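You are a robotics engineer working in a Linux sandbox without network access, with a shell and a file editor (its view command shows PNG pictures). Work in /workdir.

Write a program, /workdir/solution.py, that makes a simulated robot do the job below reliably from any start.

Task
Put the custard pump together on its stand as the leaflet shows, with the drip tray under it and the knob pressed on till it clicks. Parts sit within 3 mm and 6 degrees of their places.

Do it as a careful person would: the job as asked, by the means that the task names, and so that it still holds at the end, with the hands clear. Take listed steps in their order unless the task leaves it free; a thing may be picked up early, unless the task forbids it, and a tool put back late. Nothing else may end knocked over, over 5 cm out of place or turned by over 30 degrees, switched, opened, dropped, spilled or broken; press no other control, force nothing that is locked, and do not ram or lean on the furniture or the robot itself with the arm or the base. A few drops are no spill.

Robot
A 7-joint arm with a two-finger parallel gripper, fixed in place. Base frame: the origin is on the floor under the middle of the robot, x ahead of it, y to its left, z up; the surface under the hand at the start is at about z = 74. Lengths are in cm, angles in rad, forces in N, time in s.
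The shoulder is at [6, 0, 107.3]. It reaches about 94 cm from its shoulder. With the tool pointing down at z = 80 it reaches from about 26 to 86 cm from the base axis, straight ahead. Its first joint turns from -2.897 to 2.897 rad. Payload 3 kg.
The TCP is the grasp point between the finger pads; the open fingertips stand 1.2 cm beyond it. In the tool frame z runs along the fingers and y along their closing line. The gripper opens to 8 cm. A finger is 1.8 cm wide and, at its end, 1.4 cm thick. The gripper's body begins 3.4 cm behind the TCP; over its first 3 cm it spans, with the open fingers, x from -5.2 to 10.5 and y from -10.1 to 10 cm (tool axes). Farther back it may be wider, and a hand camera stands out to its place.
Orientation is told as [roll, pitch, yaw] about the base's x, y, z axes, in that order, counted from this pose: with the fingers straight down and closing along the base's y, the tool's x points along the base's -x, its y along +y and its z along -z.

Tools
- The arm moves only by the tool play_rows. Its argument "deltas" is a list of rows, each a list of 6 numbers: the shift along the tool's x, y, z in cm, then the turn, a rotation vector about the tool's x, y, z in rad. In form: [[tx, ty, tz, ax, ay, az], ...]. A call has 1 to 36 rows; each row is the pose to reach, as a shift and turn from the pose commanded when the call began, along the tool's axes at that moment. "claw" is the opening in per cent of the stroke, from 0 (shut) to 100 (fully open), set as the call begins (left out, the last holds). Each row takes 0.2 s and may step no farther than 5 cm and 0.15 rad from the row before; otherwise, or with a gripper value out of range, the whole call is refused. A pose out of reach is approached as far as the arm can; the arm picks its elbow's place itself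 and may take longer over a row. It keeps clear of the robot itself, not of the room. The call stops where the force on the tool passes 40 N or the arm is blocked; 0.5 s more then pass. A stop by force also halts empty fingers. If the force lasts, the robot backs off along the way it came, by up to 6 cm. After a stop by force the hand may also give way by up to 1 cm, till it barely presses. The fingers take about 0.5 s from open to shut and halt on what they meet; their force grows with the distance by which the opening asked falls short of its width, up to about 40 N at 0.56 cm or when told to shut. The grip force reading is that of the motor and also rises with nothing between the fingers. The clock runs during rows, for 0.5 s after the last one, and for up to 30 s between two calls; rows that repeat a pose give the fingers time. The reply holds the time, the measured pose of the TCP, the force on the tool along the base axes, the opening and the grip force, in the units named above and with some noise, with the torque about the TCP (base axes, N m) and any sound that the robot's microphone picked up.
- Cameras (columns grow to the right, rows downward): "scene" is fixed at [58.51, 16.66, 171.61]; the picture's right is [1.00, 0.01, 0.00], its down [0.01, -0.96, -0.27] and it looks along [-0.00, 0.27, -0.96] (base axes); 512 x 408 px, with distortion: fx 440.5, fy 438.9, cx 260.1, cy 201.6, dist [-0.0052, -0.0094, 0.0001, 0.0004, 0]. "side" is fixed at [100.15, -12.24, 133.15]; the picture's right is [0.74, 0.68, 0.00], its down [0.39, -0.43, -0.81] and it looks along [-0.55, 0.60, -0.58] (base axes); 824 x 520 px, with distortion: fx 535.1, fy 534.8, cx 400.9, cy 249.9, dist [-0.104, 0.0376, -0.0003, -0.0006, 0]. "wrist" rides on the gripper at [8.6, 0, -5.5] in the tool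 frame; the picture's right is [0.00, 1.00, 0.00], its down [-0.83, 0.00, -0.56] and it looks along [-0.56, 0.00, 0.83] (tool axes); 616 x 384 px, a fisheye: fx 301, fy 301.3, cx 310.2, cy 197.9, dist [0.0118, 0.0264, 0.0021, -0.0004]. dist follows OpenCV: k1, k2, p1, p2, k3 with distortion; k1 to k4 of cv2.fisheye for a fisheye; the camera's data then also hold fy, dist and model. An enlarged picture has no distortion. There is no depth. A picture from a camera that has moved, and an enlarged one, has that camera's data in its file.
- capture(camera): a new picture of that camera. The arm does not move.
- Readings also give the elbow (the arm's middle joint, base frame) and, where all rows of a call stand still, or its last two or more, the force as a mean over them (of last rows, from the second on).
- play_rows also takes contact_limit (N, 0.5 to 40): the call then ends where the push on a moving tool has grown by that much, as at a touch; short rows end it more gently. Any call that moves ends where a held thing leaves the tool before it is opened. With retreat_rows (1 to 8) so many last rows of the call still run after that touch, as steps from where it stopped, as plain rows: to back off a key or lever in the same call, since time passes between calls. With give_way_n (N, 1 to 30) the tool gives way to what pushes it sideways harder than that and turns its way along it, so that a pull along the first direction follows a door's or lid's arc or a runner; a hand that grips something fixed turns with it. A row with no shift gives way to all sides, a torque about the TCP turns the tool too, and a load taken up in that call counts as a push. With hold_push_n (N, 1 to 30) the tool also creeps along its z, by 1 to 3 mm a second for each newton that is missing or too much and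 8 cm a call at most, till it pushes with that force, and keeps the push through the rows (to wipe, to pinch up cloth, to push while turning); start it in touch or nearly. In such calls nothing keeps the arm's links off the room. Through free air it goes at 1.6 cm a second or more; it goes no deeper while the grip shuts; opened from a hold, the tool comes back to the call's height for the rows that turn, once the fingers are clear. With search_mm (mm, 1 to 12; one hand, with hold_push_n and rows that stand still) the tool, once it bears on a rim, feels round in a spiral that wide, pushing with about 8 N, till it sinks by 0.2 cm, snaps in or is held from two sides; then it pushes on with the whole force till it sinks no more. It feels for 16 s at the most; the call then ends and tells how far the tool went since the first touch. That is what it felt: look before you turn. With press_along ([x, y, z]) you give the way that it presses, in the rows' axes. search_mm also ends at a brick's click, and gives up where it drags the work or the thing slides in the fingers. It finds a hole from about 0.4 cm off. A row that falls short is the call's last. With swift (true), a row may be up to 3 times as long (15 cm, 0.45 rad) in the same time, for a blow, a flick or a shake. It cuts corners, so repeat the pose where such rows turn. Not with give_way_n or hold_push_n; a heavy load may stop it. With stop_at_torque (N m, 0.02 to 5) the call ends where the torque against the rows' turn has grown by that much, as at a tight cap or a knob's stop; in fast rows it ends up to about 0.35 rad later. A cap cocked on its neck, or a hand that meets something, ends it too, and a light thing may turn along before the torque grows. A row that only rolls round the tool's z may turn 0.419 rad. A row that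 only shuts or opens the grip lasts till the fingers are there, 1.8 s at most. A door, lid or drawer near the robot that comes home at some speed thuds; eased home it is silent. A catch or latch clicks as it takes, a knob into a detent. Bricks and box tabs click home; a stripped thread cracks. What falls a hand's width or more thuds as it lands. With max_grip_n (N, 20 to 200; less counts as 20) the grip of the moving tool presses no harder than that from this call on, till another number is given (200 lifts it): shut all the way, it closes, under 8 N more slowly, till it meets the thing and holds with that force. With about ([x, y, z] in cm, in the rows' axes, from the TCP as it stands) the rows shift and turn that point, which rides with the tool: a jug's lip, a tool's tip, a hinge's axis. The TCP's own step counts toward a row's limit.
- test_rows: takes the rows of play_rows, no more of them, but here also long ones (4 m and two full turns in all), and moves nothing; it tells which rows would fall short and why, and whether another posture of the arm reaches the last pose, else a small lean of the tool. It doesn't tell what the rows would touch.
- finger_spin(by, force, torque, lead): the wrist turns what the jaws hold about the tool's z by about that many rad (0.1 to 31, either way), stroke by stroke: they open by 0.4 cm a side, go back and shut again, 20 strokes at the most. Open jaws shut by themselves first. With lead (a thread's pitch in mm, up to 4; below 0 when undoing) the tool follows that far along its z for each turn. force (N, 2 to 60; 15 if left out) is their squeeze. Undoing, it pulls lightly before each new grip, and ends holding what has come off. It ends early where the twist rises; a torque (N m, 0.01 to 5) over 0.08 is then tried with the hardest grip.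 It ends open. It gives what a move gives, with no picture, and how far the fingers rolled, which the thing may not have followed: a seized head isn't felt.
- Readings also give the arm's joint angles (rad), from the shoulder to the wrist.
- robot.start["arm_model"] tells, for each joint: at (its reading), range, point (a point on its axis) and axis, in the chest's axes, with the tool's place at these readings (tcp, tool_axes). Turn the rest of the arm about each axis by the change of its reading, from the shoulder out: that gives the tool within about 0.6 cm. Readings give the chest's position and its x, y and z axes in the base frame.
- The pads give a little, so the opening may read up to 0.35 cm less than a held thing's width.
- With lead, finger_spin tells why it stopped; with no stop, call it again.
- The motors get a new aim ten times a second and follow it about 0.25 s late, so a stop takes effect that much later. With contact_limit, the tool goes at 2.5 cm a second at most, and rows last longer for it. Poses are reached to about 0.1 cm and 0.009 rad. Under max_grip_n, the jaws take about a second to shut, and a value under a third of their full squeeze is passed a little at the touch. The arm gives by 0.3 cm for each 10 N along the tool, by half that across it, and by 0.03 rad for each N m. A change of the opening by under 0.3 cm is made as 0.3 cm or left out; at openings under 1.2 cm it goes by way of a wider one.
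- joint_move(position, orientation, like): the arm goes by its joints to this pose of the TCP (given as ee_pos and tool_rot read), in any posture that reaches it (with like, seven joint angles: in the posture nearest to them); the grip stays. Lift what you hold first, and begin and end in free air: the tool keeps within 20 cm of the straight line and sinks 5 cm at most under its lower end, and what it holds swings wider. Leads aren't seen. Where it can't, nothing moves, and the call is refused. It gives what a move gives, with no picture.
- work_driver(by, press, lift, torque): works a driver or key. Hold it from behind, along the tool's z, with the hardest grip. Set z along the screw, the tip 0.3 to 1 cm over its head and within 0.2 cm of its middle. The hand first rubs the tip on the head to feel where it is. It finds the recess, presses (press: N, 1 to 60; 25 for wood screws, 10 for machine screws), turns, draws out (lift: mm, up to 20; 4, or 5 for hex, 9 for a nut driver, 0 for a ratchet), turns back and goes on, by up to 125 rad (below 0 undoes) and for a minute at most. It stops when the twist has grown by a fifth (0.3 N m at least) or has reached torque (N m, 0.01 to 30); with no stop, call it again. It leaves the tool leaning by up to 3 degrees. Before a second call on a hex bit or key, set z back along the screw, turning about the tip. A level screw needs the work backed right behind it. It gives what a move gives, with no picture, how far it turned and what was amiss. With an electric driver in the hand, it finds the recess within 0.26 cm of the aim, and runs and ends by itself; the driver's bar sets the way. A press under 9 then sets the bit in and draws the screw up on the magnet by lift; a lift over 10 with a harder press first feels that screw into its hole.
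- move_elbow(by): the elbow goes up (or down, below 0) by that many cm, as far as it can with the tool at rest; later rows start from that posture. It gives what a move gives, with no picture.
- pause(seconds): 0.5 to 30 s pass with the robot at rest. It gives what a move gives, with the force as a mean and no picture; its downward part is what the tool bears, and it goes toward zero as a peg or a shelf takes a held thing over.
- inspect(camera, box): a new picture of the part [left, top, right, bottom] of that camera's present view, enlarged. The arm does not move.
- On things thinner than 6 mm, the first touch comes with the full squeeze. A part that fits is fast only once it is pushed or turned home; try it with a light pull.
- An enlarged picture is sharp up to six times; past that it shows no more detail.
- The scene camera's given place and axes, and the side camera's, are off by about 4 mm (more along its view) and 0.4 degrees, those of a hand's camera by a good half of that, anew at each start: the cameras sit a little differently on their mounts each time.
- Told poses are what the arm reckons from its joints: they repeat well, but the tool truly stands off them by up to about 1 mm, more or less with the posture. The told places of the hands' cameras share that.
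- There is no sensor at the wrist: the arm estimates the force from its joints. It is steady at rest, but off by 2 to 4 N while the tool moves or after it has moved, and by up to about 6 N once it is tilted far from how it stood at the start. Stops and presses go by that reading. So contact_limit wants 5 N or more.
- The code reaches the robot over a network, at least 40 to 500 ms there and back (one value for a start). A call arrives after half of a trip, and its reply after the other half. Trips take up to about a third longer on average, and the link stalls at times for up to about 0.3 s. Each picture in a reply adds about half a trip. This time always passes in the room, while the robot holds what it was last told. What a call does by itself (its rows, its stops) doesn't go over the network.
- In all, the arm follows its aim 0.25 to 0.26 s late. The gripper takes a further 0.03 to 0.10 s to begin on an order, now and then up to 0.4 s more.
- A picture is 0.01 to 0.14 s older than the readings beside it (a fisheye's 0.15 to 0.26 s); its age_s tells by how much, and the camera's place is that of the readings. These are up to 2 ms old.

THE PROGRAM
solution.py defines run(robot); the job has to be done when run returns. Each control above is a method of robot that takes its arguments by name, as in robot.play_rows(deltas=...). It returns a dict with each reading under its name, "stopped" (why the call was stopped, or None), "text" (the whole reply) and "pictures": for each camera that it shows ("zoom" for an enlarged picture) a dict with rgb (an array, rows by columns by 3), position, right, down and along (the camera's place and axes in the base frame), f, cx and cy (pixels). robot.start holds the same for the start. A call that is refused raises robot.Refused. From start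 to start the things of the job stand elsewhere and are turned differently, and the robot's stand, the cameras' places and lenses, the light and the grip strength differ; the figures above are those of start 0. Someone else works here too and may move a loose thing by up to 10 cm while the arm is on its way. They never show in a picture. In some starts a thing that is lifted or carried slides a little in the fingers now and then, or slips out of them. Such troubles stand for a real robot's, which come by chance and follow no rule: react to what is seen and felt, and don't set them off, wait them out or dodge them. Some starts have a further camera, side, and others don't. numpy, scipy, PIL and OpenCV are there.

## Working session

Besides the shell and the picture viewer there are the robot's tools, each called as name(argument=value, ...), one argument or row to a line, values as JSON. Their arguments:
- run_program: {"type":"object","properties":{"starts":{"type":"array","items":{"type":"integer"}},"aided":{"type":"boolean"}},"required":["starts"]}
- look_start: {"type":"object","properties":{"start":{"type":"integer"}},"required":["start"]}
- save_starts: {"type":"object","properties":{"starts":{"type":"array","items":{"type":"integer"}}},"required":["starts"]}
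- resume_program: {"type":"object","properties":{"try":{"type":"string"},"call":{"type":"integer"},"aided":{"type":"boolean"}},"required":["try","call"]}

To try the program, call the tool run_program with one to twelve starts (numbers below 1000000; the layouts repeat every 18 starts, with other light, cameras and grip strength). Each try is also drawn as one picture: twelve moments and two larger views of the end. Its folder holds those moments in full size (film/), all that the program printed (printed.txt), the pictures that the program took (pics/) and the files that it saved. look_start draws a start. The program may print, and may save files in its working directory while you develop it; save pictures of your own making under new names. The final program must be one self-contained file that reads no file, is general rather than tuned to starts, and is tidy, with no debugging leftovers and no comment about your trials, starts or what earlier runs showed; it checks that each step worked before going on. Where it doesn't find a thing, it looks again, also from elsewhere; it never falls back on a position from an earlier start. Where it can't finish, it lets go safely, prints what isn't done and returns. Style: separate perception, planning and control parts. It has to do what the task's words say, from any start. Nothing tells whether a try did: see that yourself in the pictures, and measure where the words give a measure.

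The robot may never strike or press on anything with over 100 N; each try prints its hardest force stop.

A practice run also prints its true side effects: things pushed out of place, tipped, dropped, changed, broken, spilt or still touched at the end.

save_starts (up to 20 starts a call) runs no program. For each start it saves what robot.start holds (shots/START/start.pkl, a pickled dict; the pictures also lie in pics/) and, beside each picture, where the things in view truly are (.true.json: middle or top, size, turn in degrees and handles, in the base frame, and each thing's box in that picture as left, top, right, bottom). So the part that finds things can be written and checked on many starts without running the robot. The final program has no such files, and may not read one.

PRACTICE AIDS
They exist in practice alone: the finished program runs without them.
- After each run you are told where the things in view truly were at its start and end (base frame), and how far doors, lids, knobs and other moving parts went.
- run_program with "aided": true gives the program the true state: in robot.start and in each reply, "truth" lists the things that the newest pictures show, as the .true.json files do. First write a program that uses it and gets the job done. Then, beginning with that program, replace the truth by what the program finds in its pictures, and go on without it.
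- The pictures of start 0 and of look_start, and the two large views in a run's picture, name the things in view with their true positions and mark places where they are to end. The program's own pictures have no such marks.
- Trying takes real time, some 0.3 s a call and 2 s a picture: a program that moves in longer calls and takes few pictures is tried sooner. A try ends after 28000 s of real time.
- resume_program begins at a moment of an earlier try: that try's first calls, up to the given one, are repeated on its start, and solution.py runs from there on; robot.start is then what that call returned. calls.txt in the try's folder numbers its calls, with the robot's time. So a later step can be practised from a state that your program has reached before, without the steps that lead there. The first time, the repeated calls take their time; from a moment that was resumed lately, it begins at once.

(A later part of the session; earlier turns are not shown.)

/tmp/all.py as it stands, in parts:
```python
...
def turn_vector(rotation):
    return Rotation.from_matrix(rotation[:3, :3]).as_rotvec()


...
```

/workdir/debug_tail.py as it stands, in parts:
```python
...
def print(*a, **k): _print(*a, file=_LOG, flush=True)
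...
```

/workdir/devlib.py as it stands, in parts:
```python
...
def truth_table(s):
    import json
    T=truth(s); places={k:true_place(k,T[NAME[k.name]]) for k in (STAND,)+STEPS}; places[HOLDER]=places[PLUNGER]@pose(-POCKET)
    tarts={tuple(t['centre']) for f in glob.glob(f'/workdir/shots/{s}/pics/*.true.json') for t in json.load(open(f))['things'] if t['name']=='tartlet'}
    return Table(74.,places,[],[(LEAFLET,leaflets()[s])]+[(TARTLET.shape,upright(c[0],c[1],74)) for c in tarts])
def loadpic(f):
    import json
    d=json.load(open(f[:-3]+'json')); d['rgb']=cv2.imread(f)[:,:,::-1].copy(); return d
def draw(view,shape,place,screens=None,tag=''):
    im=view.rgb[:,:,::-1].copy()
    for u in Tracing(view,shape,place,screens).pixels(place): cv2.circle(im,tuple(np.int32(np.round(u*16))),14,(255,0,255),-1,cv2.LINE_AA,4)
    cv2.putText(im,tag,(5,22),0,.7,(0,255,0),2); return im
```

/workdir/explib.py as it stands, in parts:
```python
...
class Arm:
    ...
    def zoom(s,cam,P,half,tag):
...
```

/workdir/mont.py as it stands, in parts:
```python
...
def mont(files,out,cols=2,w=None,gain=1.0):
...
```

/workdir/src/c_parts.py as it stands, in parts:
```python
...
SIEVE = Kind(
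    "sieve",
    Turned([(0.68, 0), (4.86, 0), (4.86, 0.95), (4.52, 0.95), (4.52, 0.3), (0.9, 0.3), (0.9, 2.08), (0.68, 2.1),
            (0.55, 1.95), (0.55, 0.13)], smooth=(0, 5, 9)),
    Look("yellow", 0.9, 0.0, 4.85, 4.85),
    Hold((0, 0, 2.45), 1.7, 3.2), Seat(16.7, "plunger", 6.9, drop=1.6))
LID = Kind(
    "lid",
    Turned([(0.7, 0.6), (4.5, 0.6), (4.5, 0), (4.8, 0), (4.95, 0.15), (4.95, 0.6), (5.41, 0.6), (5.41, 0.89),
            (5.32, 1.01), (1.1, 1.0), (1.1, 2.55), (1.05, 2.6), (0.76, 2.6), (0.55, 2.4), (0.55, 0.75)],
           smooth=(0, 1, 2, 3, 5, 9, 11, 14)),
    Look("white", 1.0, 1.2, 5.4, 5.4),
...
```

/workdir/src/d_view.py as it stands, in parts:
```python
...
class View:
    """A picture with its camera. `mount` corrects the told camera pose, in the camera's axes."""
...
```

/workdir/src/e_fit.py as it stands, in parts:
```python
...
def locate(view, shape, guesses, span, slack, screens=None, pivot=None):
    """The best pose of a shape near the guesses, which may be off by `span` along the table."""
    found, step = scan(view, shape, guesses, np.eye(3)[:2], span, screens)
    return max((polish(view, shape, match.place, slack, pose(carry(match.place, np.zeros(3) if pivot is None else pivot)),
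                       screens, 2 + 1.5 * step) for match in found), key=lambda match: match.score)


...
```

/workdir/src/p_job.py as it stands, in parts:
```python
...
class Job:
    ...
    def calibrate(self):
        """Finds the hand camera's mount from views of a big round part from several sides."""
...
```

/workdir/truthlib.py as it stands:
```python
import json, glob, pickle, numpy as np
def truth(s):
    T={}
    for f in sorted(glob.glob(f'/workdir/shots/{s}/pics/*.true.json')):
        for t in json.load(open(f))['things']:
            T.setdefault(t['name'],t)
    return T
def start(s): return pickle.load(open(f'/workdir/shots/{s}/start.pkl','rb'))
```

```bash
cd /workdir && cat src/p_job.py debug_tail.py truthpose.py devlib.py
```

```text
# ======================================================================================
# The job
# ======================================================================================

class Job:
    def __init__(self, robot):
        self.arm = Arm(robot)
        self.eyes = Eyes(robot, self.arm)
        self.table = None
        self.load = None
        self.held_score = 0.0

    def travel(self, goal):
        up, across, down = route(self.table, self.arm.aim, goal, self.arm.opening, self.load)
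        if self.load is not None or len(across) < 5:
            self.arm.move([*up, *across, *down])
            return
        if len(up) > 1:
            self.arm.move(up)
        self.arm.swing(across)
        if len(down) > 1:
            self.arm.move(down)

    def screens(self, view, kind, place):
        held = [] if self.load is None or self.load.kind is kind else [(self.load.kind.shape, self.arm.tool @ self.load.place)]
        return self.eyes.screens(view, self.table.solids([kind]) + held, carry(place, bounds(kind.shape)[0]))

    def calibrate(self):
        """Finds the hand camera's mount from views of a big round part from several sides."""
        plans = []
        for kind in (LID, SIEVE):
            over = self.table.places[kind][:3, 3] + (LOOK_HEIGHT + 4) * UP
            azimuth = heading(over - SHOULDER)
            choices = [easiest(self.table, [[pose(over + lift * UP, tool_rotation(azimuth - twist, tilt))]
                                            for lift in (0, 3, 6)], STROKE)
                       for twist, tilt in ((1.2, 0), (-0.4, 0), (0, -0.4), (-2.0, 0), (-3.1, 0))]
            plans.append((sum(min(choice.cost, 20) for choice in choices), kind, choices))
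        _, kind, choices = min(plans, key=lambda plan: plan[0])
        pictures, places, screens = [], [], []
        for choice in choices:
            if choice.tools is not None:
                self.travel(choice.tools[0])
                place = self.table.places[kind]
                pictures.append(self.eyes.picture_of("wrist", carry(place, skeleton(kind.shape)), 1.5))
                view = View(pictures[-1])
                screens.append(self.screens(view, kind, place))
                places.append(locate(view, kind.shape, [place], 1.5, np.array([1, 1, 0.3, 0, 0, 0]), screens[-1]).place)
        mount, place, wobble = calibrate(pictures, kind.shape, places, screens, self.table.level)
        self.eyes.mounts["wrist"] = mount
        self.table.places[kind] = place
        self.table.level = place[2, 3]

    def look_at(self, kind, span=1.2):
        place = self.table.places[kind]
        view = self.eyes.close("wrist", kind.shape, place, span + 0.4)
        match = measure_standing(view, kind, place, span, self.screens(view, kind, place))
        if match.score < 0.15:
            raise Trouble(f"the {kind.name} is not where it was")
        return match.place

    def pick(self, kind, onward):
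        tools = grasp(self.table, kind, onward).tools
        if tools is None:
            raise Trouble(f"the {kind.name} cannot be reached")
        self.arm.set_opening(kind.hold.opening)
        self.travel(tools[0])
        before, place = self.table.places[kind], self.look_at(kind)
        self.table.places[kind] = place
        tools = (place @ inverse(before) if kind is TRAY else pose(place[:3, 3] - before[:3, 3])) @ tools
        self.arm.move([shifted(tools[-1], 4.5 * UP)], 1.5)
        if self.arm.feel(tools[-1]) > 0.25:
            raise Trouble(f"the hand met something on its way down to the {kind.name}")
        self.arm.set_opening(kind.hold.squeeze_to)
        if abs(self.arm.width - kind.hold.width) > 0.3:
            raise Trouble(f"the fingers did not close on the {kind.name}")
        self.arm.opening = self.arm.width
        self.load = Load(kind, inverse(self.arm.tool) @ self.table.places.pop(kind))
        self.check_load(True)
        self.arm.rise(3.5, 0.8)

    def check_load(self, standing=False):
        kind, tool = self.load.kind, self.arm.tool
        view = self.eyes.close("wrist", kind.shape, tool @ self.load.place, 1.0)
        screens = Built(*finger_screens(self.arm.width, tool))
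        if standing:
            match = measure_standing(view, kind, tool @ self.load.place, 0.3, screens, self.load.shape())
            self.held_score = match.score
        else:
            match = measure_held(view, self.load, tool, screens, self.held_score)
            distance, angle = gap(tool @ self.load.place @ pose(kind.hold.point), match.place @ pose(kind.hold.point))
            if distance < 0.13 and angle < 0.02:
                return
        self.load = Load(kind, inverse(tool) @ match.place)

    def let_go(self, height):
        kind = self.load.kind
        self.table.places[kind], self.load = self.arm.tool @ self.load.place, None
        self.arm.set_opening(kind.hold.opening)
        self.arm.rise(height)

    def put_aside(self, kind, spot):
        self.pick(kind, lambda rest, load: way_down(rest, load, spot))
        tools = way_down(self.table, self.load, spot).tools
        self.travel(tools[0])
        self.check_load()
        tools = way_down(self.table, self.load, spot).tools
        self.arm.move(tools[:1])
        self.arm.feel(shifted(tools[-1], 0.03 * UP), 0.3)
        self.let_go(LOOK_HEIGHT)
        self.table.places[kind] = self.look_at(kind)

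    def sighting_pose(self, hover, points):
        """A pose near the hover from which the hand camera sees the points past the held part."""
        back = -unit(hover[:3, 0] * [1, 1, 0])
        best = Choice(np.inf, hover)
        for away, lift in itertools.product((0, 2, 4, 6, 8, 11, 15, 20), (0, 2.5, 5, 9, 13)):
            tool = shifted(hover, away * back + lift * UP)
            lens = self.eyes.lens("wrist", tool)
            screens = Built((self.load.kind.shape, tool @ self.load.place), *finger_screens(self.arm.width, tool))
            unseen = np.mean(hidden(points, lens.eye, screens) | ~lens.shows(lens.project(points), 8))
            cost = 30 * unseen + 0.2 * (away + lift)
            if cost < best.cost and np.isfinite(easiest(self.table, [[tool]], self.arm.opening, self.load).cost):
                best = Choice(cost, tool)
        return best.tools

    def mouth(self, kind):
        """The point at which a part meets the one that it goes on."""
        base = self.table.base_of(kind)
        place = self.table.places[base] @ pose(HOLE * [1, 1, 0] * (base is STAND))
        height = self.table.seat(kind)[2, 3] + kind.seat.travel
        return carry(place, UP * (height - place[2, 3]) / place[2, 2])

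    def measure_base(self, kind):
        base = self.table.base_of(kind)
        place = self.table.places[base]
        if base is STAND:
            self.table.move_stand(self.look_at(STAND))
        elif base is PLUNGER:
            view = View(self.eyes.picture_of("wrist", [self.mouth(kind), self.mouth(kind) - 4 * UP], 2.0), self.eyes.mounts["wrist"])
            guesses = [pose(place[:3, 3], turn([x, y, 0])) for x in np.arange(-0.12, 0.13, 0.01) for y in np.arange(-0.12, 0.13, 0.01)]
            screens = self.screens(view, base, place)
            best = Tracing(view, base.shape, place, screens).agreement(place, np.array(guesses), 4.0).argmax()
            self.table.places[base] = polish(view, base.shape, guesses[best], np.array([0.1, 0.1, 0.03, 0.05, 0.05, 0]),
                                             pose(place[:3, 3]), screens, 10.0).place
        else:
            self.table.places[base] = self.look_at(base, 0.6)

    def fit(self, kind):
        self.pick(kind, way_in)
        hover = way_in(self.table, self.load).tools[0]
        if kind is TRAY:
            points = carry(self.table.places[STAND], skeleton(STAND.shape)[::8])
        else:
            points = np.array([carry(place, [2.0, 0, 0]) for place in spun(pose(self.mouth(kind)), 12)])
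        self.travel(self.sighting_pose(hover, points))
        self.measure_base(kind)
        self.check_load()
        tools = way_in(self.table, self.load).tools
        if kind is TRAY:
            self.travel(tools[0])
            self.arm.move(tools[1:2], 1.0)
            done = all(self.arm.feel(tool, 0.35) < 0.3 for tool in tools[2:])
        else:
            seat = self.table.seat(kind)
            aside = (self.mouth(kind) - seat[:3, 3]) * [1, 1, 0]
            over = shifted(tools[-1], aside + (kind.seat.travel - kind.seat.drop) * UP)
            self.travel(shifted(over, HOVER * UP))
            self.arm.move([shifted(over, 0.6 * UP)], 1.0)
            trim = (self.arm.aim - self.arm.tool)[:3, 3] * [1, 1, 0]
            done = self.arm.feel(shifted(over, trim - 0.7 * UP), 0.2) < 0.15 and self.arm.feel(shifted(tools[-1], trim), 0.3) < 0.3
        if not done:
            raise Trouble(f"the {kind.name} met something on its way in")
        self.let_go(LOOK_HEIGHT)
        self.table.places[kind] = self.table.seat(kind)
        self.table.fitted.append(kind)
        self.eyes.close("wrist", kind.shape, self.table.places[kind], 2.0)

    def press_knob(self):
        self.arm.set_opening(0.0)
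        top = carry(self.table.places[KNOB], KNOB.shape.height * UP)
        self.arm.feel(pose(top + (FINGERTIP + 0.3) * UP, self.arm.aim[:3, :3]))
        self.arm.press(28)
        self.arm.rise(8)

    def assemble(self):
        self.calibrate()
        for kind in STEPS:
            while (move := preparation(self.table, kind)) is not None:
                self.put_aside(*move)
            self.fit(kind)
        self.press_knob()


def run(robot):
    job = Job(robot)
    job.survey()
    job.assemble()


# ---------------- development only ----------------
import pickle, time, traceback, sys, os
np.set_printoptions(precision=2, suppress=True, linewidth=200)
_LOG = open('log.txt', 'w'); _print = print
def print(*a, **k): _print(*a, file=_LOG, flush=True)
TRUTH = {}
DATA = []
class Spy:
    def __init__(self, robot):
        self._r = robot; self.start = robot.start; self.Refused = robot.Refused; self.n = 0; self._t(robot.start)
    def _t(self, reply):
        for t in reply.get('truth') or []: TRUTH[t['name']] = t
    def __getattr__(self, name):
        def call(**kw):
            reply = getattr(self._r, name)(**kw); self.n += 1; self._t(reply)
            if name in ('capture', 'inspect'):
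                print('  #%d %s %s' % (self.n, name, kw['camera']))
            else:
                k = {a: (np.round(b, 2).tolist()) for a, b in kw.items() if a not in ('deltas', 'like', 'orientation', 'position')}
                extra = [l for l in reply['text'].split('\n') if l.split(':')[0] not in ('clock','ee_pos','tool_rot','wrist_force','wrist_torque','gripper_width','grasp_force','joint angles','elbow','chest position','chest axes','mean force',"joints allow a turn about the tool's z of")]
                print('  #%d %s[%d] %s t%.0f %s F%s w%.2f/%.0f q3=%.2f %s' % (self.n, name[:5], len(kw.get('deltas', [])), k or '', reply['clock'], reply['ee_pos'], reply['wrist_force'], reply['gripper_width'], reply['grasp_force'], reply['joint angles'][2], ' | '.join(extra).replace("the force on the tool changed by as much as was asked; the commanded pose now lies on the row's line, as far along as the tool got", 'CONTACT')))
            return reply
        return call
def off(kind, place):
    t = TRUTH.get(NAME.get(kind.name))
    if t is None: return ''
    mid, half = bounds(kind.shape); c = carry(place, [0, -1.6 * (kind is TRAY), t['size'][2] / 2])
    return 'err %s tilt %.1f/%s' % (c - t['centre'], np.degrees(lean(place)), t['tilt']) + (' yaw %.1f' % np.degrees(wrap(heading(place[:, 0]) - np.radians(t['yaw']))) if kind.look.turns > 8 else '')
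def shot(tag, view, shape, place, screens=None):
    im = view.rgb[:, :, ::-1].copy()
    for u in Tracing(view, shape, place, screens).pixels(place)[::2]:
        cv2.circle(im, tuple(np.int32(np.round(u * 16))), 14, (255, 0, 255), -1, cv2.LINE_AA, 4)
    cv2.putText(im, tag, (5, 22), 0, .7, (0, 255, 0), 2); cv2.imwrite('fit_%s.jpg' % tag.split(' ')[0], im)
def wrap_fn(name, after):
    f = globals()[name]
    def g(*a, **k):
        r = f(*a, **k); after(r, *a, **k); return r
    globals()[name] = g
def wrap_m(cls, name):
    f = getattr(cls, name)
    def g(self, *a, **k):
        print('%s %s' % (name.upper(), ' '.join(x.name for x in a if isinstance(x, Kind))), '(after #%d)' % SPY.n)
        try: return f(self, *a, **k)
        except Trouble as e:
            print('TROUBLE in', name, e); raise
    setattr(cls, name, g)
def _ms(m, view, kind, place, span, screens, shape=None):
    print('   standing %s %.2f moved %s %s' % (kind.name, m.score, (m.place - place)[:3, 3], off(kind, m.place)))
    shot('%03d_%s %.2f' % (SPY.n, kind.name.split()[-1], m.score), view, shape or kind.shape, m.place, screens)
def _mh(m, view, load, tool, screens, e):
    d = inverse(tool) @ m.place; c = np.array(load.kind.hold.point)
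    print('   held %s %.2f/%.2f slid %s turn %s %s' % (load.kind.name, m.score, e, carry(d, c) - carry(load.place, c), np.degrees(turn_vector(d @ inverse(load.place))), off(load.kind, m.place)))
    shot('%03d_held_%s %.2f' % (SPY.n, load.kind.name.split()[-1], m.score), view, load.shape(), m.place, screens)
wrap_fn('measure_standing', _ms); wrap_fn('measure_held', _mh)
wrap_fn('calibrate', lambda r, *a: print('   mount', r[0][:3, 3], np.degrees(turn_vector(r[0])), 'place', r[1][:3, 3], 'wobble %.3f' % r[2]))
for _n in ('calibrate', 'pick', 'put_aside', 'fit', 'press_knob', 'measure_base'): wrap_m(Job, _n)
_fit = Job.fit
def _fit2(self, kind):
    _fit(self, kind); t = TRUTH[NAME[kind.name]]; print('   SEATED', kind.name, t['centre'], t['foot_top_z'], t['tilt'], 'stand', TRUTH[NAME['stand']]['centre'])
Job.fit = _fit2
def _survey(self):
    places = {k: true_place(k, TRUTH[NAME[k.name]]) for k in (STAND,) + STEPS}
    places[HOLDER] = places[PLUNGER] @ pose(-POCKET)
    rng = np.random.default_rng(0); places = {k: shifted(p, np.r_[rng.normal(0, .25, 2), 0]) for k, p in places.items()}
    c = places[STAND][:3, 3]
    leaflet = Overview(View(self.eyes.lenses['scene']), c, 48).find_leaflet(c).place
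    self.table = Table(74., places, [], [(LEAFLET, leaflet)] + [(TARTLET.shape, upright(*t['centre'][:2], 74)) for t in SPY.start['truth'] if t['name'] == 'tartlet'])
if not hasattr(Job, 'survey'): Job.survey = _survey
_run = run
def run(robot):
    global SPY
    SPY = Spy(robot); t0 = time.time()
    try: _run(SPY)
    except Exception: print(traceback.format_exc()); _print(traceback.format_exc()[-200:])
    print('real time %.0f cpu %.0f' % (time.time() - t0, time.process_time()))
NAME={'stand':'custard pump stand','drip tray':'drip tray','nozzle':'pump nozzle','seal ring':'seal ring','barrel':'pump barrel','spring':'plunger spring','hopper':'custard hopper','plunger':'pump plunger','sieve':'custard sieve','lid':'hopper lid','knob':'plunger knob','parts holder':'pump parts holder'}
def true_place(k,t):
    P=upright(*t['centre'][:2],t['foot_top_z'][0],np.radians(t['yaw']))
    return P@pose((0,1.6,0)) if k is TRAY else P
import glob,sys,time,pickle
sys.path.insert(0,'/workdir')
SRC=''.join(open(f).read() for f in sorted(glob.glob('/workdir/src/*.py')))
exec(compile(SRC,'/tmp/all.py','exec')); open('/tmp/all.py','w').write(SRC)
from truthlib import truth,start
import mont
np.set_printoptions(precision=2,suppress=True,linewidth=170)
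exec(open('/workdir/truthpose.py').read())
def leaflets():
    try: return pickle.load(open('/workdir/leaflets.pkl','rb'))
    except Exception:
        L=[]
        for s in range(18):
            c=np.array(truth(s)['custard pump stand']['centre']); c[2]=74
            L.append(Overview(View(start(s)['pictures']['scene']),c,48).find_leaflet(c).place)
        pickle.dump(L,open('/workdir/leaflets.pkl','wb')); return L
def truth_table(s):
    import json
    T=truth(s); places={k:true_place(k,T[NAME[k.name]]) for k in (STAND,)+STEPS}; places[HOLDER]=places[PLUNGER]@pose(-POCKET)
    tarts={tuple(t['centre']) for f in glob.glob(f'/workdir/shots/{s}/pics/*.true.json') for t in json.load(open(f))['things'] if t['name']=='tartlet'}
    return Table(74.,places,[],[(LEAFLET,leaflets()[s])]+[(TARTLET.shape,upright(c[0],c[1],74)) for c in tarts])
def loadpic(f):
    import json
    d=json.load(open(f[:-3]+'json')); d['rgb']=cv2.imread(f)[:,:,::-1].copy(); return d
def draw(view,shape,place,screens=None,tag=''):
    im=view.rgb[:,:,::-1].copy()
    for u in Tracing(view,shape,place,screens).pixels(place): cv2.circle(im,tuple(np.int32(np.round(u*16))),14,(255,0,255),-1,cv2.LINE_AA,4)
    cv2.putText(im,tag,(5,22),0,.7,(0,255,0),2); return im
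```

View /workdir/start0/pics/000_side.png

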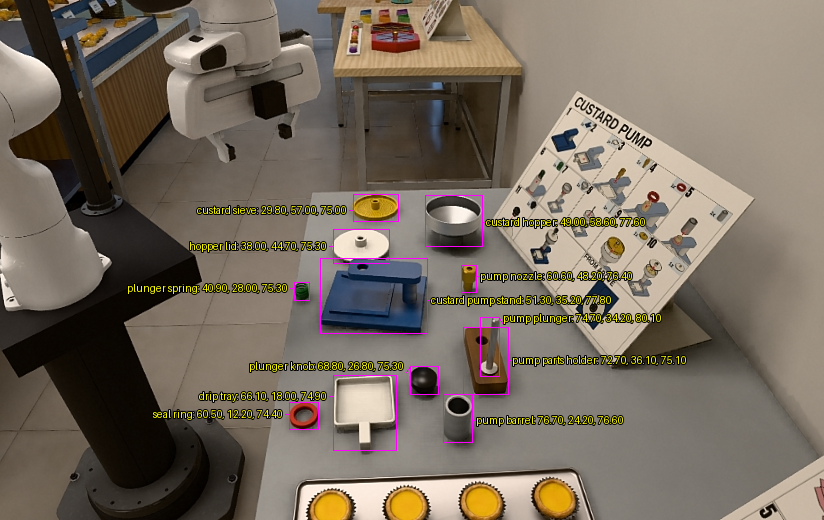

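```bash
cd /workdir && ls runs runs/010* runs/010*/pics | head -120; cat runs/010*/log.txt | cut -c1-230 | head -150; cat mont.py truthlib.py
```

```text
runs:
002_start0
003_start0
004_start0
005_start0
006_start0
007_start1
008_start1
009_start1
010_start1

runs/010_start1:
calls.txt
film
film.png
fit_021_tray.jpg
fit_025_tray.jpg
fit_028_stand.jpg
fit_029_held_tray.jpg
fit_039_nozzle.jpg
fit_043_nozzle.jpg
fit_046_stand.jpg
fit_047_held_nozzle.jpg
fit_058_ring.jpg
fit_062_ring.jpg
fit_065_nozzle.jpg
fit_066_held_ring.jpg
fit_078_barrel.jpg
fit_082_barrel.jpg
fit_085_nozzle.jpg
fit_086_held_barrel.jpg
fit_097_spring.jpg
fit_101_spring.jpg
fit_104_barrel.jpg
fit_105_held_spring.jpg
fit_116_hopper.jpg
fit_120_hopper.jpg
fit_123_barrel.jpg
fit_124_held_hopper.jpg
log.txt
pics
printed.txt
solution.py

runs/010_start1/pics:
000_scene.json
000_scene.png
000_side.json
000_side.png
000_wrist.json
000_wrist.png
005_zoom.json
005_zoom.png
008_zoom.json
008_zoom.png
012_zoom.json
012_zoom.png
017_zoom.json
017_zoom.png
020_zoom.json
020_zoom.png
026_zoom.json
026_zoom.png
031_zoom.json
031_zoom.png
035_zoom.json
035_zoom.png
036_zoom.json
036_zoom.png
045_zoom.json
045_zoom.png
049_zoom.json
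049_zoom.png
054_zoom.json
054_zoom.png
058_zoom.json
058_zoom.png
059_zoom.json
059_zoom.png
068_zoom.json
068_zoom.png
073_zoom.json
073_zoom.png
078_zoom.json
078_zoom.png
082_zoom.json
082_zoom.png
083_zoom.json
083_zoom.png
091_zoom.json
091_zoom.png
097_zoom.json
097_zoom.png
102_zoom.json
102_zoom.png
106_zoom.json
106_zoom.png
107_zoom.json
107_zoom.png
115_zoom.json
115_zoom.png
120_zoom.json
120_zoom.png
124_zoom.json
124_zoom.png
128_zoom.json
128_zoom.png
129_zoom.json
129_zoom.png
137_zoom.json
137_zoom.png
142_zoom.json
142_zoom.png
146_zoom.json
146_zoom.png
150_zoom.json
150_zoom.png
151_zoom.json
151_zoom.png
CALIBRATE  (after #0)
  #1 joint[0]  t3 [46.66, 30.31, 100.9] F[-1.3, 1.2, 2.4] w7.99/0 q3=0.04 
  #2 joint[0]  t5 [27.15, 53.99, 100.88] F[-2.4, 1.1, 0.4] w7.99/0 q3=0.11 
  #3 play_[8]  t8 [27.02, 54.09, 84.99] F[-0.8, 1.1, 1.4] w7.99/0 q3=0.03 
  #4 inspect wrist
  #5 joint[0]  t11 [27.13, 53.99, 85.03] F[-1.0, 1.6, 1.8] w7.99/0 q3=0.04 
  #6 inspect wrist
  #7 play_[5]  t13 [27.05, 54.02, 90.97] F[-0.9, 1.1, 1.1] w7.99/0 q3=0.06 
  #8 joint[0]  t14 [27.08, 54.06, 90.98] F[0.1, 1.4, 0.0] w7.99/0 q3=0.03 
  #9 joint[0]  t15 [27.09, 54.05, 91.01] F[-0.1, 1.2, 1.4] w7.99/0 q3=0.01 
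  #10 inspect wrist
  #11 joint[0]  t18 [27.09, 54.03, 91.04] F[-2.2, 1.7, 0.1] w7.99/0 q3=0.05 
  #12 joint[0]  t20 [27.06, 54.0, 91.03] F[-0.5, -0.4, -0.3] w7.99/0 q3=0.05 
  #13 play_[5]  t22 [27.09, 54.05, 84.99] F[-1.0, 1.0, 1.9] w7.99/0 q3=0.05 
  #14 inspect wrist
  #15 joint[0]  t24 [27.02, 54.01, 85.03] F[-1.4, 0.1, 1.3] w7.99/0 q3=0.06 
  #16 inspect wrist
   mount [-0.08  0.03 -0.08] [ 0.13  0.37 -0.67] place [27.33 53.97 73.9 ] wobble 0.050
FIT drip tray (after #16)
PICK drip tray (after #16)
  #17 play_[1] {'claw': 40.0} t28 [27.03, 54.01, 85.03] F[-1.4, 0.2, 1.2] w3.20/0 q3=0.06 
  #18 joint[0]  t31 [37.9, 42.14, 85.06] F[-1.5, -0.6, 1.9] w3.20/0 q3=0.03 
  #19 joint[0]  t34 [44.34, 27.98, 85.03] F[-0.7, 1.1, 0.5] w3.20/0 q3=-0.03 
  #20 play_[4]  t35 [44.35, 27.96, 82.66] F[-1.2, 2.2, 1.9] w3.20/0 q3=-0.06 
  #21 inspect wrist
   standing drip tray 0.44 moved [-0.19 -0.13 -0.06] err [-0.02 -0.12 -0.06] tilt 0.0/0 yaw 0.6
  #22 play_[5]  t37 [44.24, 27.77, 80.18] F[-0.6, 1.5, 0.5] w3.20/0 q3=-0.07 
  #23 play_[12] {'contact_limit': 7} t40 [44.23, 27.75, 75.61] F[-1.9, 1.9, 1.1] w3.20/0 q3=-0.09 
  #24 play_[1] {'claw': 0.0} t41 [44.23, 27.75, 75.61] F[-1.9, 2.0, 1.0] w1.35/28 q3=-0.09 
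  #25 inspect wrist
   standing drip tray 0.28 moved [-0.04 -0.1  -0.01] err [-0.06 -0.22 -0.07] tilt 0.0/0 yaw 0.6
  #26 play_[6]  t44 [44.23, 27.74, 79.12] F[-1.2, 2.1, -1.0] w1.35/28 q3=-0.08 
  #27 play_[10]  t46 [48.1, 33.89, 90.28] F[-1.3, 0.9, -0.9] w1.35/28 q3=0.11 
MEASURE_BASE drip tray (after #27)
  #28 inspect wrist
   standing stand 0.31 moved [-0.1   0.07 -0.01] err [-0.07  0.04 -0.01] tilt 0.0/0 yaw 0.9
  #29 inspect wrist
   held drip tray 0.29/0.28 slid [0.02 0.03 0.  ] turn [ 0.04  0.05 -0.  ] err [-0.05 -0.17 -0.08] tilt 0.4/1 yaw -0.1
  #30 play_[6]  t49 [48.18, 33.78, 81.28] F[-1.1, -0.1, -0.3] w1.35/28 q3=0.08 
  #31 play_[6]  t51 [48.29, 33.83, 77.44] F[-1.4, 1.8, 3.0] w1.35/28 q3=0.07 
  #32 play_[22] {'contact_limit': 7} t56 [53.27, 38.97, 77.48] F[-1.7, 0.1, 4.4] w1.35/28 q3=0.07 
  #33 play_[2] {'contact_limit': 7} t57 [53.28, 38.97, 77.46] F[-1.6, 0.8, 7.1] w1.35/28 q3=0.07 
  #34 play_[1] {'claw': 40.0} t58 [53.28, 38.96, 77.45] F[-1.2, 0.8, 0.7] w3.23/0 q3=0.07 
  #35 play_[8]  t60 [53.18, 38.93, 84.13] F[-2.4, 1.6, 0.1] w3.23/0 q3=0.08 
  #36 inspect wrist
   SEATED drip tray [56.3, 42.3, 76.9] [75.3, 78.5] 6 stand [58.8, 44.6, 77.8]
FIT nozzle (after #36)
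PICK nozzle (after #36)
  #37 play_[1] {'claw': 47.5} t62 [53.18, 38.92, 84.12] F[-2.4, 1.7, 0.1] w3.86/0 q3=0.08 
  #38 joint[0]  t64 [48.84, 50.54, 85.31] F[-0.8, 0.0, 0.4] w3.86/0 q3=-0.00 
  #39 inspect wrist
   standing nozzle 0.36 moved [ 0.18 -0.26 -0.03] err [ 0.04 -0.17 -0.03] tilt 0.0/0
  #40 play_[5]  t66 [49.04, 50.19, 82.73] F[-1.4, 2.6, 1.3] w3.86/0 q3=-0.01 
  #41 play_[12] {'contact_limit': 7} t69 [49.07, 50.18, 78.3] F[-0.9, 0.6, 0.8] w3.86/0 q3=-0.00 
  #42 play_[1] {'claw': 0.0} t70 [49.07, 50.18, 78.31] F[-0.9, 0.7, 0.9] w2.34/28 q3=-0.00 
  #43 inspect wrist
   standing nozzle 0.34 moved [-0.01 -0.03 -0.04] err [ 0.03 -0.2  -0.07] tilt 0.0/0
  #44 play_[6]  t72 [49.09, 50.22, 81.75] F[-2.0, 1.6, -1.2] w2.34/28 q3=0.00 
  #45 play_[16]  t76 [57.32, 43.09, 89.98] F[-0.1, 1.7, 0.2] w2.34/28 q3=-0.21 
MEASURE_BASE nozzle (after #45)
  #46 inspect wrist
   standing stand 0.35 moved [ 0.07 -0.17 -0.03] err [ 0.   -0.13 -0.03] tilt 0.0/0 yaw 0.9
  #47 inspect wrist
   held nozzle 0.42/0.34 slid [-0.03  0.   -0.01] turn [-0.01 -0.06  0.  ] err [ 0.05 -0.16 -0.09] tilt 0.5/1
  #48 play_[4]  t78 [57.35, 43.0, 89.98] F[-0.3, 1.9, 0.5] w2.34/28 q3=-0.21 
  #49 play_[5]  t79 [57.44, 42.92, 86.61] F[-0.5, 2.3, -0.7] w2.34/28 q3=-0.20 
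  #50 play_[8] {'contact_limit': 7} t82 [57.42, 43.01, 85.28] F[-0.9, 1.3, 0.4] w2.34/28 q3=-0.19 
  #51 play_[8] {'contact_limit': 7} t84 [57.42, 42.99, 83.37] F[-1.6, 0.3, -0.1] w2.34/28 q3=-0.18 
  #52 play_[1] {'claw': 47.5} t85 [57.43, 42.99, 83.38] F[-1.6, 0.2, 0.7] w3.83/0 q3=-0.18 
  #53 play_[8]  t87 [57.37, 42.97, 90.36] F[-1.9, 2.1, 0.7] w3.83/0 q3=-0.19 
  #54 inspect wrist
   SEATED nozzle [57.4, 43.2, 81.4] [79.0, 83.8] 0 stand [58.8, 44.6, 77.8]
FIT seal ring (after #54)
PICK seal ring (after #54)
  #55 play_[1] {'claw': 65.0} t89 [57.37, 42.98, 90.45] F[-1.5, 1.7, 0.3] w5.25/0 q3=-0.19 
  #56 joint[0]  t90 [62.53, 25.72, 90.34] F[-1.6, 0.1, 0.5] w5.25/0 q3=0.01 
  #57 play_[6]  t92 [62.5, 25.72, 82.37] F[-1.8, 0.5, -0.1] w5.25/0 q3=0.01 
  #58 inspect wrist
   standing seal ring 0.42 moved [-0.39 -0.33 -0.05] err [-0.07 -0.09 -0.05] tilt 0.0/0
  #59 play_[5]  t94 [62.07, 25.44, 79.8] F[-1.2, 0.9, -0.5] w5.25/0 q3=0.01 
  #60 play_[12] {'contact_limit': 7} t97 [62.12, 25.46, 75.32] F[-0.9, 1.6, 0.7] w5.25/0 q3=0.01 
  #61 play_[1] {'claw': 43.5} t98 [62.13, 25.45, 75.34] F[-0.7, 1.7, 1.1] w3.50/2 q3=0.01 
  #62 inspect wrist
   standing seal ring 0.32 moved [-0.08  0.04  0.04] err [-0.05 -0.15 -0.  ] tilt 0.0/0
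  #63 play_[6]  t100 [62.07, 25.44, 78.8] F[-0.1, 1.0, 1.1] w3.46/1 q3=0.01 
  #64 play_[12]  t103 [57.49, 43.09, 89.13] F[0.2, 1.6, 0.6] w3.46/1 q3=0.16 
MEASURE_BASE seal ring (after #64)
  #65 inspect wrist
   standing nozzle 0.41 moved [0.08 0.03 0.05] err [ 0.09 -0.14  0.01] tilt 0.0/0
  #66 inspect wrist
   held seal ring 0.36/0.32 slid [ 0.04 -0.04  0.  ] turn [-0.12  0.27 -0.02] err [-0.08 -0.21 -0.02] tilt 0.5/0
  #67 play_[4]  t105 [57.6, 43.16, 89.12] F[-0.3, 1.4, 0.4] w3.46/1 q3=0.16 
  #68 play_[5]  t107 [57.59, 43.18, 85.69] F[-1.6, 0.0, 1.6] w3.46/1 q3=0.15 
  #69 play_[8] {'contact_limit': 7} t109 [57.54, 43.07, 84.29] F[-2.0, 1.0, 1.3] w3.66/6 q3=0.15 
  #70 play_[2] {'contact_limit': 7} t110 [57.53, 43.09, 84.4] F[-2.2, 0.8, 1.4] w3.70/10 q3=0.15 
  #71 play_[1] {'claw': 65.0} t111 [57.53, 43.09, 84.4] F[-2.2, 0.8, 1.4] w5.21/0 q3=0.15 
  #72 play_[8]  t113 [57.58, 43.12, 91.39] F[-1.2, 1.4, 0.8] w5.21/0 q3=0.17 
  #73 inspect wrist
   SEATED seal ring [57.4, 43.1, 82.0] [81.6, 82.4] 0 stand [58.8, 44.6, 77.8]
FIT barrel (after #73)
PICK barrel (after #73)
  #74 play_[1] {'claw': 60.0} t114 [57.58, 43.11, 91.37] F[-1.2, 1.4, 0.9] w4.82/0 q3=0.17 
  #75 joint[0]  t116 [73.74, 36.28, 91.43] F[-0.4, 1.2, 0.6] w4.82/0 q3=0.02 
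  #76 joint[0]  t117 [83.07, 29.88, 91.39] F[-1.2, 1.6, 0.9] w4.82/0 q3=-0.01 
  #77 play_[5]  t119 [82.94, 29.9, 85.63] F[-2.4, 0.8, 0.6] w4.82/0 q3=-0.01 
  #78 inspect wrist
   standing barrel 0.35 moved [ 0.11  0.09 -0.04] err [-0.07 -0.22 -0.04] tilt 0.0/0
  #79 play_[5]  t121 [83.07, 30.01, 83.14] F[-1.2, 1.8, 0.7] w4.82/0 q3=-0.01 
  #80 play_[12] {'contact_limit': 7} t124 [83.04, 30.01, 78.66] F[-1.1, 0.2, 0.3] w4.82/0 q3=-0.00 
  #81 play_[1] {'claw': 0.0} t124 [83.04, 30.0, 78.67] F[-1.1, 0.3, 0.0] w3.37/28 q3=-0.00 
  #82 inspect wrist
   standing barrel 0.39 moved [ 0.11  0.07 -0.04] err [ 0.05 -0.16 -0.08] tilt 0.0/0
  #83 play_[6]  t126 [83.08, 30.04, 82.08] F[-2.4, 2.8, -1.0] w3.37/28 q3=-0.00 
  #84 play_[15]  t130 [57.12, 42.67, 92.51] F[-0.8, 2.2, -2.1] w3.37/28 q3=0.14 
MEASURE_BASE barrel (after #84)
  #85 inspect wrist
   standing nozzle 0.43 moved [ 0.   -0.08 -0.05] err [ 0.09 -0.22 -0.03] tilt 0.0/0
  #86 inspect wrist
   held barrel 0.48/0.39 slid [ 0.02  0.04 -0.01] turn [ 0.32  0.16 -0.11] err [ 0.11 -0.15 -0.04] tilt 0.3/0
  #87 play_[4]  t132 [57.04, 42.61, 92.55] F[-1.3, 1.9, -1.6] w3.37/28 q3=0.14 
  #88 play_[5]  t134 [57.04, 42.65, 89.19] F[-2.0, 1.7, -0.7] w3.37/28 q3=0.13 
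  #89 play_[8] {'contact_limit': 7} t136 [57.14, 42.69, 87.85] F[-1.5, 2.0, -1.5] w3.37/27 q3=0.12 
  #90 play_[4] {'contact_limit': 7} t137 [57.19, 42.7, 87.08] F[-1.0, 1.5, -0.6] w3.37/28 q3=0.12 
  #91 play_[1] {'claw': 60.0} t138 [57.19, 42.7, 87.1] F[-0.7, 1.2, 0.9] w4.75/0 q3=0.12 
  #92 play_[8]  t140 [57.17, 42.68, 94.16] F[-1.6, 0.8, 0.3] w4.75/0 q3=0.15 
  #93 inspect wrist
   SEATED barrel [57.4, 43.1, 85.0] [82.4, 87.6] 0 stand [58.8, 44.6, 77.8]
FIT spring (after #93)
PICK spring (after #93)
  #94 play_[1] {'claw': 46.25} t142 [57.17, 42.68, 94.14] F[-1.6, 0.7, 0.3] w3.66/0 q3=0.15 
  #95 joint[0]  t144 [62.37, 16.56, 94.08] F[-1.7, 2.5, 0.7] w3.66/0 q3=-0.00 
  #96 play_[6]  t146 [62.32, 16.63, 83.75] F[-0.4, 1.3, 0.4] w3.66/0 q3=-0.00 
  #97 inspect wrist
   standing spring 0.22 moved [ 0.18 -0.09  0.  ] err [ 0.02 -0.08  0.  ] tilt 0.0/0
  #98 play_[5]  t148 [62.48, 16.52, 81.24] F[-1.0, 0.7, 0.9] w3.66/0 q3=-0.00 
  #99 play_[12] {'contact_limit': 7} t151 [62.48, 16.48, 76.76] F[-0.2, 1.3, 0.4] w3.66/0 q3=-0.00 
  #100 play_[1] {'claw': 0.0} t152 [62.48, 16.48, 76.77] F[-0.2, 1.3, 0.4] w2.15/28 q3=-0.00 
  #101 inspect wrist
   standing spring 0.20 moved [-0.07  0.01 -0.  ] err [-0.05 -0.07 -0.  ] tilt 0.0/0
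  #102 play_[6]  t154 [62.42, 16.48, 80.28] F[-0.2, 1.9, 0.6] w2.15/28 q3=-0.00 
  #103 play_[15]  t157 [57.38, 42.99, 94.27] F[-1.2, 1.1, 0.1] w2.15/28 q3=0.20 
MEASURE_BASE spring (after #103)
  #104 inspect wrist
   standing barrel 0.47 moved [-0.03  0.01 -0.03] err [ 0.06 -0.11 -0.06] tilt 0.0/0
  #105 inspect wrist
   held spring 0.22/0.20 slid [ 0.05 -0.07 -0.06] turn [ 0.02  0.14 -0.  ] err [-0.06 -0.18  0.06] tilt 0.4/0
  #106 play_[4]  t160 [57.39, 42.97, 94.27] F[-1.1, 1.1, 0.0] w2.15/28 q3=0.20 
  #107 play_[5]  t161 [57.38, 42.99, 90.87] F[-0.2, 0.5, 0.6] w2.15/28 q3=0.19 
  #108 play_[8] {'contact_limit': 7} t163 [57.49, 42.98, 89.54] F[-0.8, 0.1, 0.1] w2.15/28 q3=0.19 
  #109 play_[3] {'contact_limit': 7} t164 [57.52, 42.92, 89.04] F[-1.0, 0.8, 0.8] w2.15/28 q3=0.19 
import cv2, numpy as np, sys
def mont(files,out,cols=2,w=None,gain=1.0):
    ims=[cv2.imread(f) if isinstance(f,str) else f for f in files]
    if w: ims=[cv2.resize(i,(w,int(i.shape[0]*w/i.shape[1])),interpolation=cv2.INTER_AREA) for i in ims]
    H=max(i.shape[0] for i in ims); W=max(i.shape[1] for i in ims)
    rows=(len(ims)+cols-1)//cols
    M=np.zeros((rows*H,cols*W,3),np.uint8)
    for k,i in enumerate(ims):
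        M[k//cols*H:k//cols*H+i.shape[0],k%cols*W:k%cols*W+i.shape[1]]=cv2.convertScaleAbs(i,alpha=gain)
    cv2.imwrite(out,M)
if __name__=='__main__':
    mont(sys.argv[4:],sys.argv[1],int(sys.argv[2]),int(sys.argv[3]) or None)
import json, glob, pickle, numpy as np
def truth(s):
    T={}
    for f in sorted(glob.glob(f'/workdir/shots/{s}/pics/*.true.json')):
        for t in json.load(open(f))['things']:
            T.setdefault(t['name'],t)
    return T
def start(s): return pickle.load(open(f'/workdir/shots/{s}/start.pkl','rb'))
```

```bash
cd /workdir && for r in 007 008 009 010; do grep -m1 mount runs/${r}*/log.txt; ls runs/${r}*/pics/*zoom.png | head -5 | xargs -n1 basename | tr '\n' ' '; echo; done; cat runs/010*/pics/005_zoom.json; cat > test_cal.py <<'E'
exec(open('/workdir/devlib.py').read())
import json
def cal_inputs(run, s):
    files=sorted(glob.glob(f'/workdir/runs/{run}*/pics/*zoom.png'))[:5]
    return [loadpic(f) for f in files]
if __name__=='__main__':
    T=truth_table(1); print(T.places[LID][:3,3],T.places[SIEVE][:3,3])
    pics=cal_inputs('010',1); ims=[]
    kind=LID if len(sys.argv)<2 else SIEVE
    places=[locate(View(p),kind.shape,[T.places[kind]],1.5,np.array([1,1,.3,0,0,0])).place for p in pics]
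    print(np.array(places)[:,:3,3])
    mount,place,w=calibrate(pics,kind.shape,places,[None]*5,74.)
    print(mount[:3,3],np.degrees(turn_vector(mount)),place[:3,3],w)
    mont.mont([draw(View(p,mount),kind.shape,place) for p in pics],'/tmp/a.png',3,520)
E
python3 test_cal.py
```

```text
003_zoom.png 005_zoom.png 008_zoom.png 011_zoom.png 013_zoom.png 
005_zoom.png 008_zoom.png 012_zoom.png 017_zoom.png 020_zoom.png 
   mount [ 0.08  0.07 -0.12] [ 0.19 -0.31  0.27] place [27.3  53.99 73.93] wobble 0.042
005_zoom.png 008_zoom.png 012_zoom.png 017_zoom.png 020_zoom.png 
   mount [-0.08  0.03 -0.08] [ 0.13  0.37 -0.67] place [27.33 53.97 73.9 ] wobble 0.050
005_zoom.png 008_zoom.png 012_zoom.png 017_zoom.png 020_zoom.png 
{"position": [18.36, 54.05, 90.44], "right": [0.0023, 1.0, -0.0015], "down": [0.8275, -0.001, 0.5613], "along": [0.5613, -0.0026, -0.8275], "f": 768.5, "cx": 311.6, "cy": 421.3, "age_s": 0.215}[37.4 40.5 74. ] [27.2 54.1 74. ]
[[37.22 40.5  74.12]
 [35.9  39.   74.  ]
 [35.9  39.   74.  ]
 [35.9  39.   74.  ]
 [36.14 39.53 73.97]]grep: runs/007*/log.txt: No such file or directory
grep: runs/008*/log.txt: No such file or directory
Traceback (most recent call last):
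  File "/workdir/test_cal.py", line 12, in <module>
    mount,place,w=calibrate(pics,kind.shape,places,[None]*5,74.)
                  ~~~~~~~~~^^^^^^^^^^^^^^^^^^^^^^^^^^^^^^^^^^^^^
  File "/tmp/all.py", line 753, in calibrate
    edges = [tracing.nearest_edges(place, reach) for tracing, place in zip(tracings, places)]
             ~~~~~~~~~~~~~~~~~~~~~^^^^^^^^^^^^^^
  File "/tmp/all.py", line 656, in nearest_edges
    colours = np.mean([sample(soft, lines + side * beside) for side in (-2, -1, 0, 1, 2)], axis=0)
                       ~~~~~~^^^^^^^^^^^^^^^^^^^^^^^^^^^^^
  File "/tmp/all.py", line 602, in sample
    return cv2.remap(image, pixels[..., 0], pixels[..., 1], cv2.INTER_LINEAR, borderMode=cv2.BORDER_REPLICATE)
           ~~~~~~~~~^^^^^^^^^^^^^^^^^^^^^^^^^^^^^^^^^^^^^^^^^^^^^^^^^^^^^^^^^^^^^^^^^^^^^^^^^^^^^^^^^^^^^^^^^^
cv2.error: OpenCV(4.12.0) /io/opencv/modules/imgproc/src/imgwarp.cpp:1703: error: (-215:Assertion failed) !_map1.empty() in function 'remap'
```

```bash
cd /workdir && python3 test_cal.py sieve
```

```text
[37.4 40.5 74. ] [27.2 54.1 74. ]
[[27.35 53.93 73.82]
 [27.32 54.05 73.83]
 [27.46 53.96 73.76]
 [27.26 53.96 73.87]
 [27.33 53.93 73.88]]
[-0.08  0.03 -0.08] [ 0.14  0.37 -0.67] [27.33 53.97 73.9 ] 0.04979426347285756
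```

View /tmp/a.png

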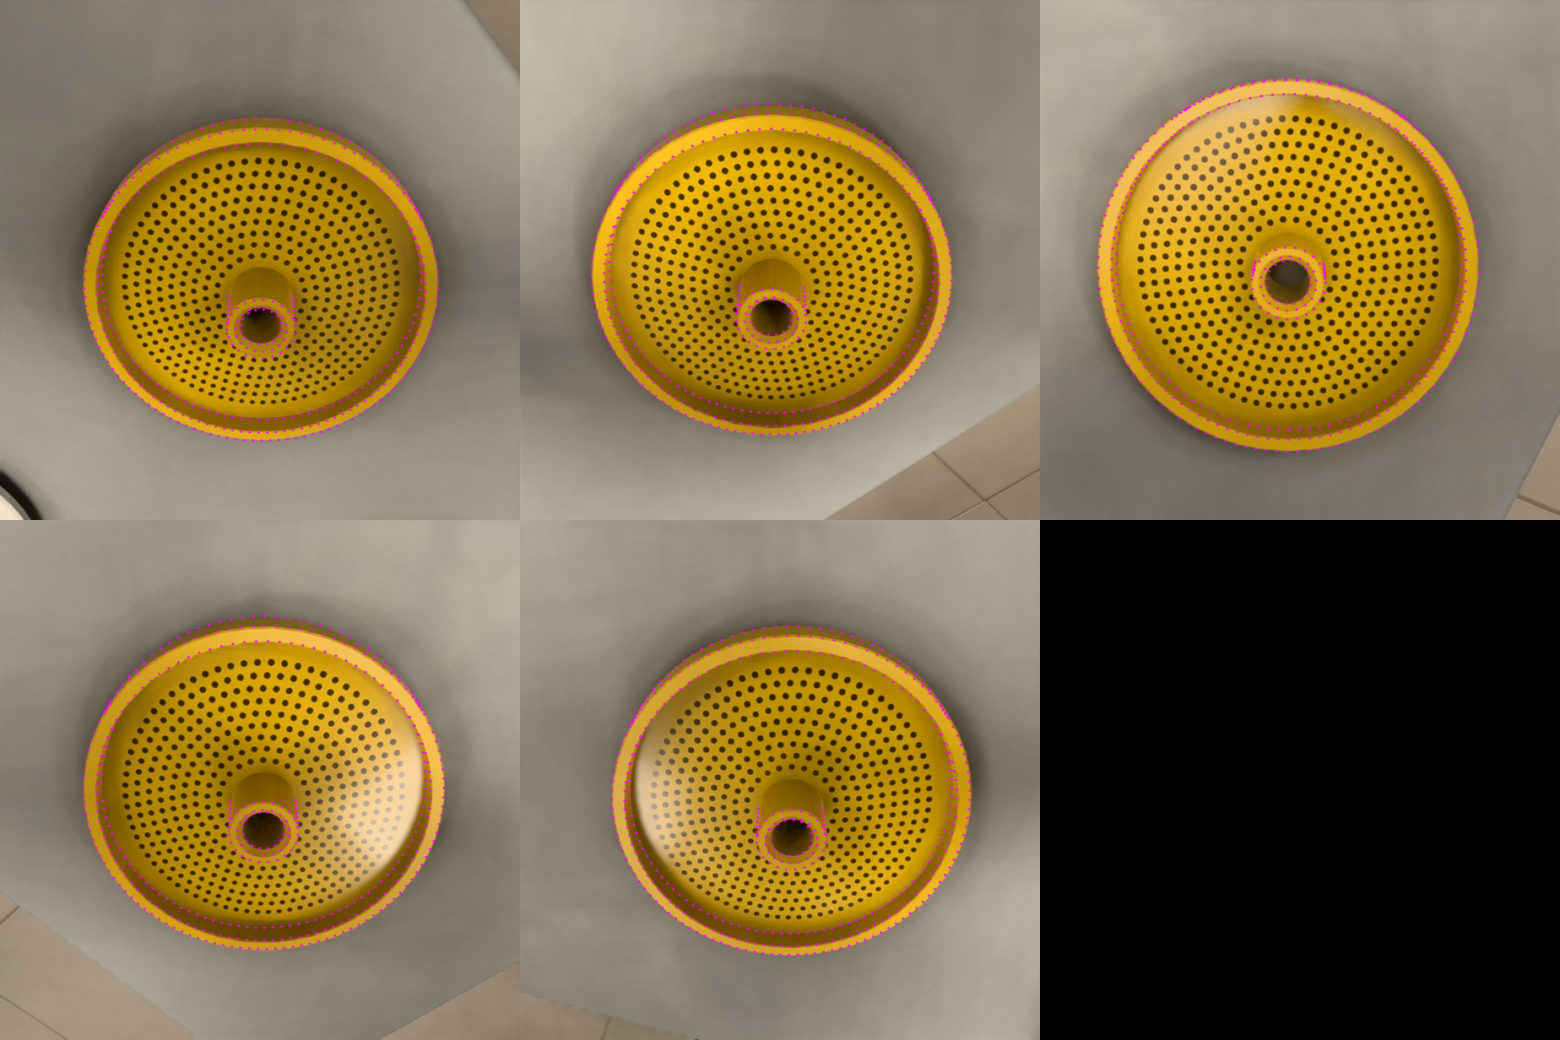

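```bash
cd /workdir && tail -32 runs/010*/log.txt | cut -c1-230; python3 mont.py /tmp/a.png 2 760 runs/010*/fit_120_hopper.jpg runs/010*/fit_124_held_hopper.jpg; cat runs/010*/printed.txt | tail -5
```

```text
  #122 play_[14]  t184 [56.69, 49.35, 98.18] F[-1.6, 1.1, 0.1] w0.23/28 q3=-0.08 
MEASURE_BASE hopper (after #122)
  #123 inspect wrist
   standing barrel 0.42 moved [ 0.09  0.04 -0.01] err [ 0.15 -0.07 -0.07] tilt 0.0/0
  #124 inspect wrist
   held hopper 0.24/0.47 slid [-0.15  0.05  1.99] turn [-0.49  5.1  -0.02] err [ 0.   -0.31 -0.01] tilt 4.9/3
  #125 play_[5]  t186 [53.74, 46.39, 99.7] F[-1.0, 1.3, -1.5] w0.23/28 q3=-0.08 
  #126 play_[5]  t188 [53.75, 46.4, 96.34] F[-0.1, 0.2, -1.7] w0.23/28 q3=-0.08 
  #127 play_[8] {'contact_limit': 7} t190 [53.76, 46.44, 95.57] F[-0.4, 1.1, 0.7] w0.23/28 q3=-0.07 stopped in row 7: CONTACT
  #128 play_[4] {'contact_limit': 7} t191 [53.87, 46.53, 95.59] F[-1.5, 0.6, 0.4] w0.23/28 q3=-0.07 stopped in row 4: CONTACT
TROUBLE in fit the hopper met something on its way in
Traceback (most recent call last):
  File "solution.py", line 1604, in run
    try: _run(SPY)
         ~~~~^^^^^
  File "solution.py", line 1525, in run
    job.assemble()
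    ~~~~~~~~~~~~^^
  File "solution.py", line 1518, in assemble
    self.fit(kind)
    ~~~~~~~~^^^^^^
  File "solution.py", line 1590, in _fit2
    _fit(self, kind); t = TRUTH[NAME[kind.name]]; print('   SEATED', kind.name, t['centre'], t['foot_top_z'], t['tilt'], 'stand', TRUTH[NAME['stand']]['centre'])
    ~~~~^^^^^^^^^^^^
  File "solution.py", line 1574, in g
    try: return f(self, *a, **k)
                ~^^^^^^^^^^^^^^^
  File "solution.py", line 1500, in fit
    raise Trouble(f"the {kind.name} met something on its way in")
<run_path>.Trouble: the hopper met something on its way in

real time 193 cpu 16
                ~^^^^^^^^^^^^^^^
  File "solution.py", line 1500, in fit
    raise Trouble(f"the {kind.name} met something on its way in")
<run_path>.Trouble: the hopper met something on its way in
```

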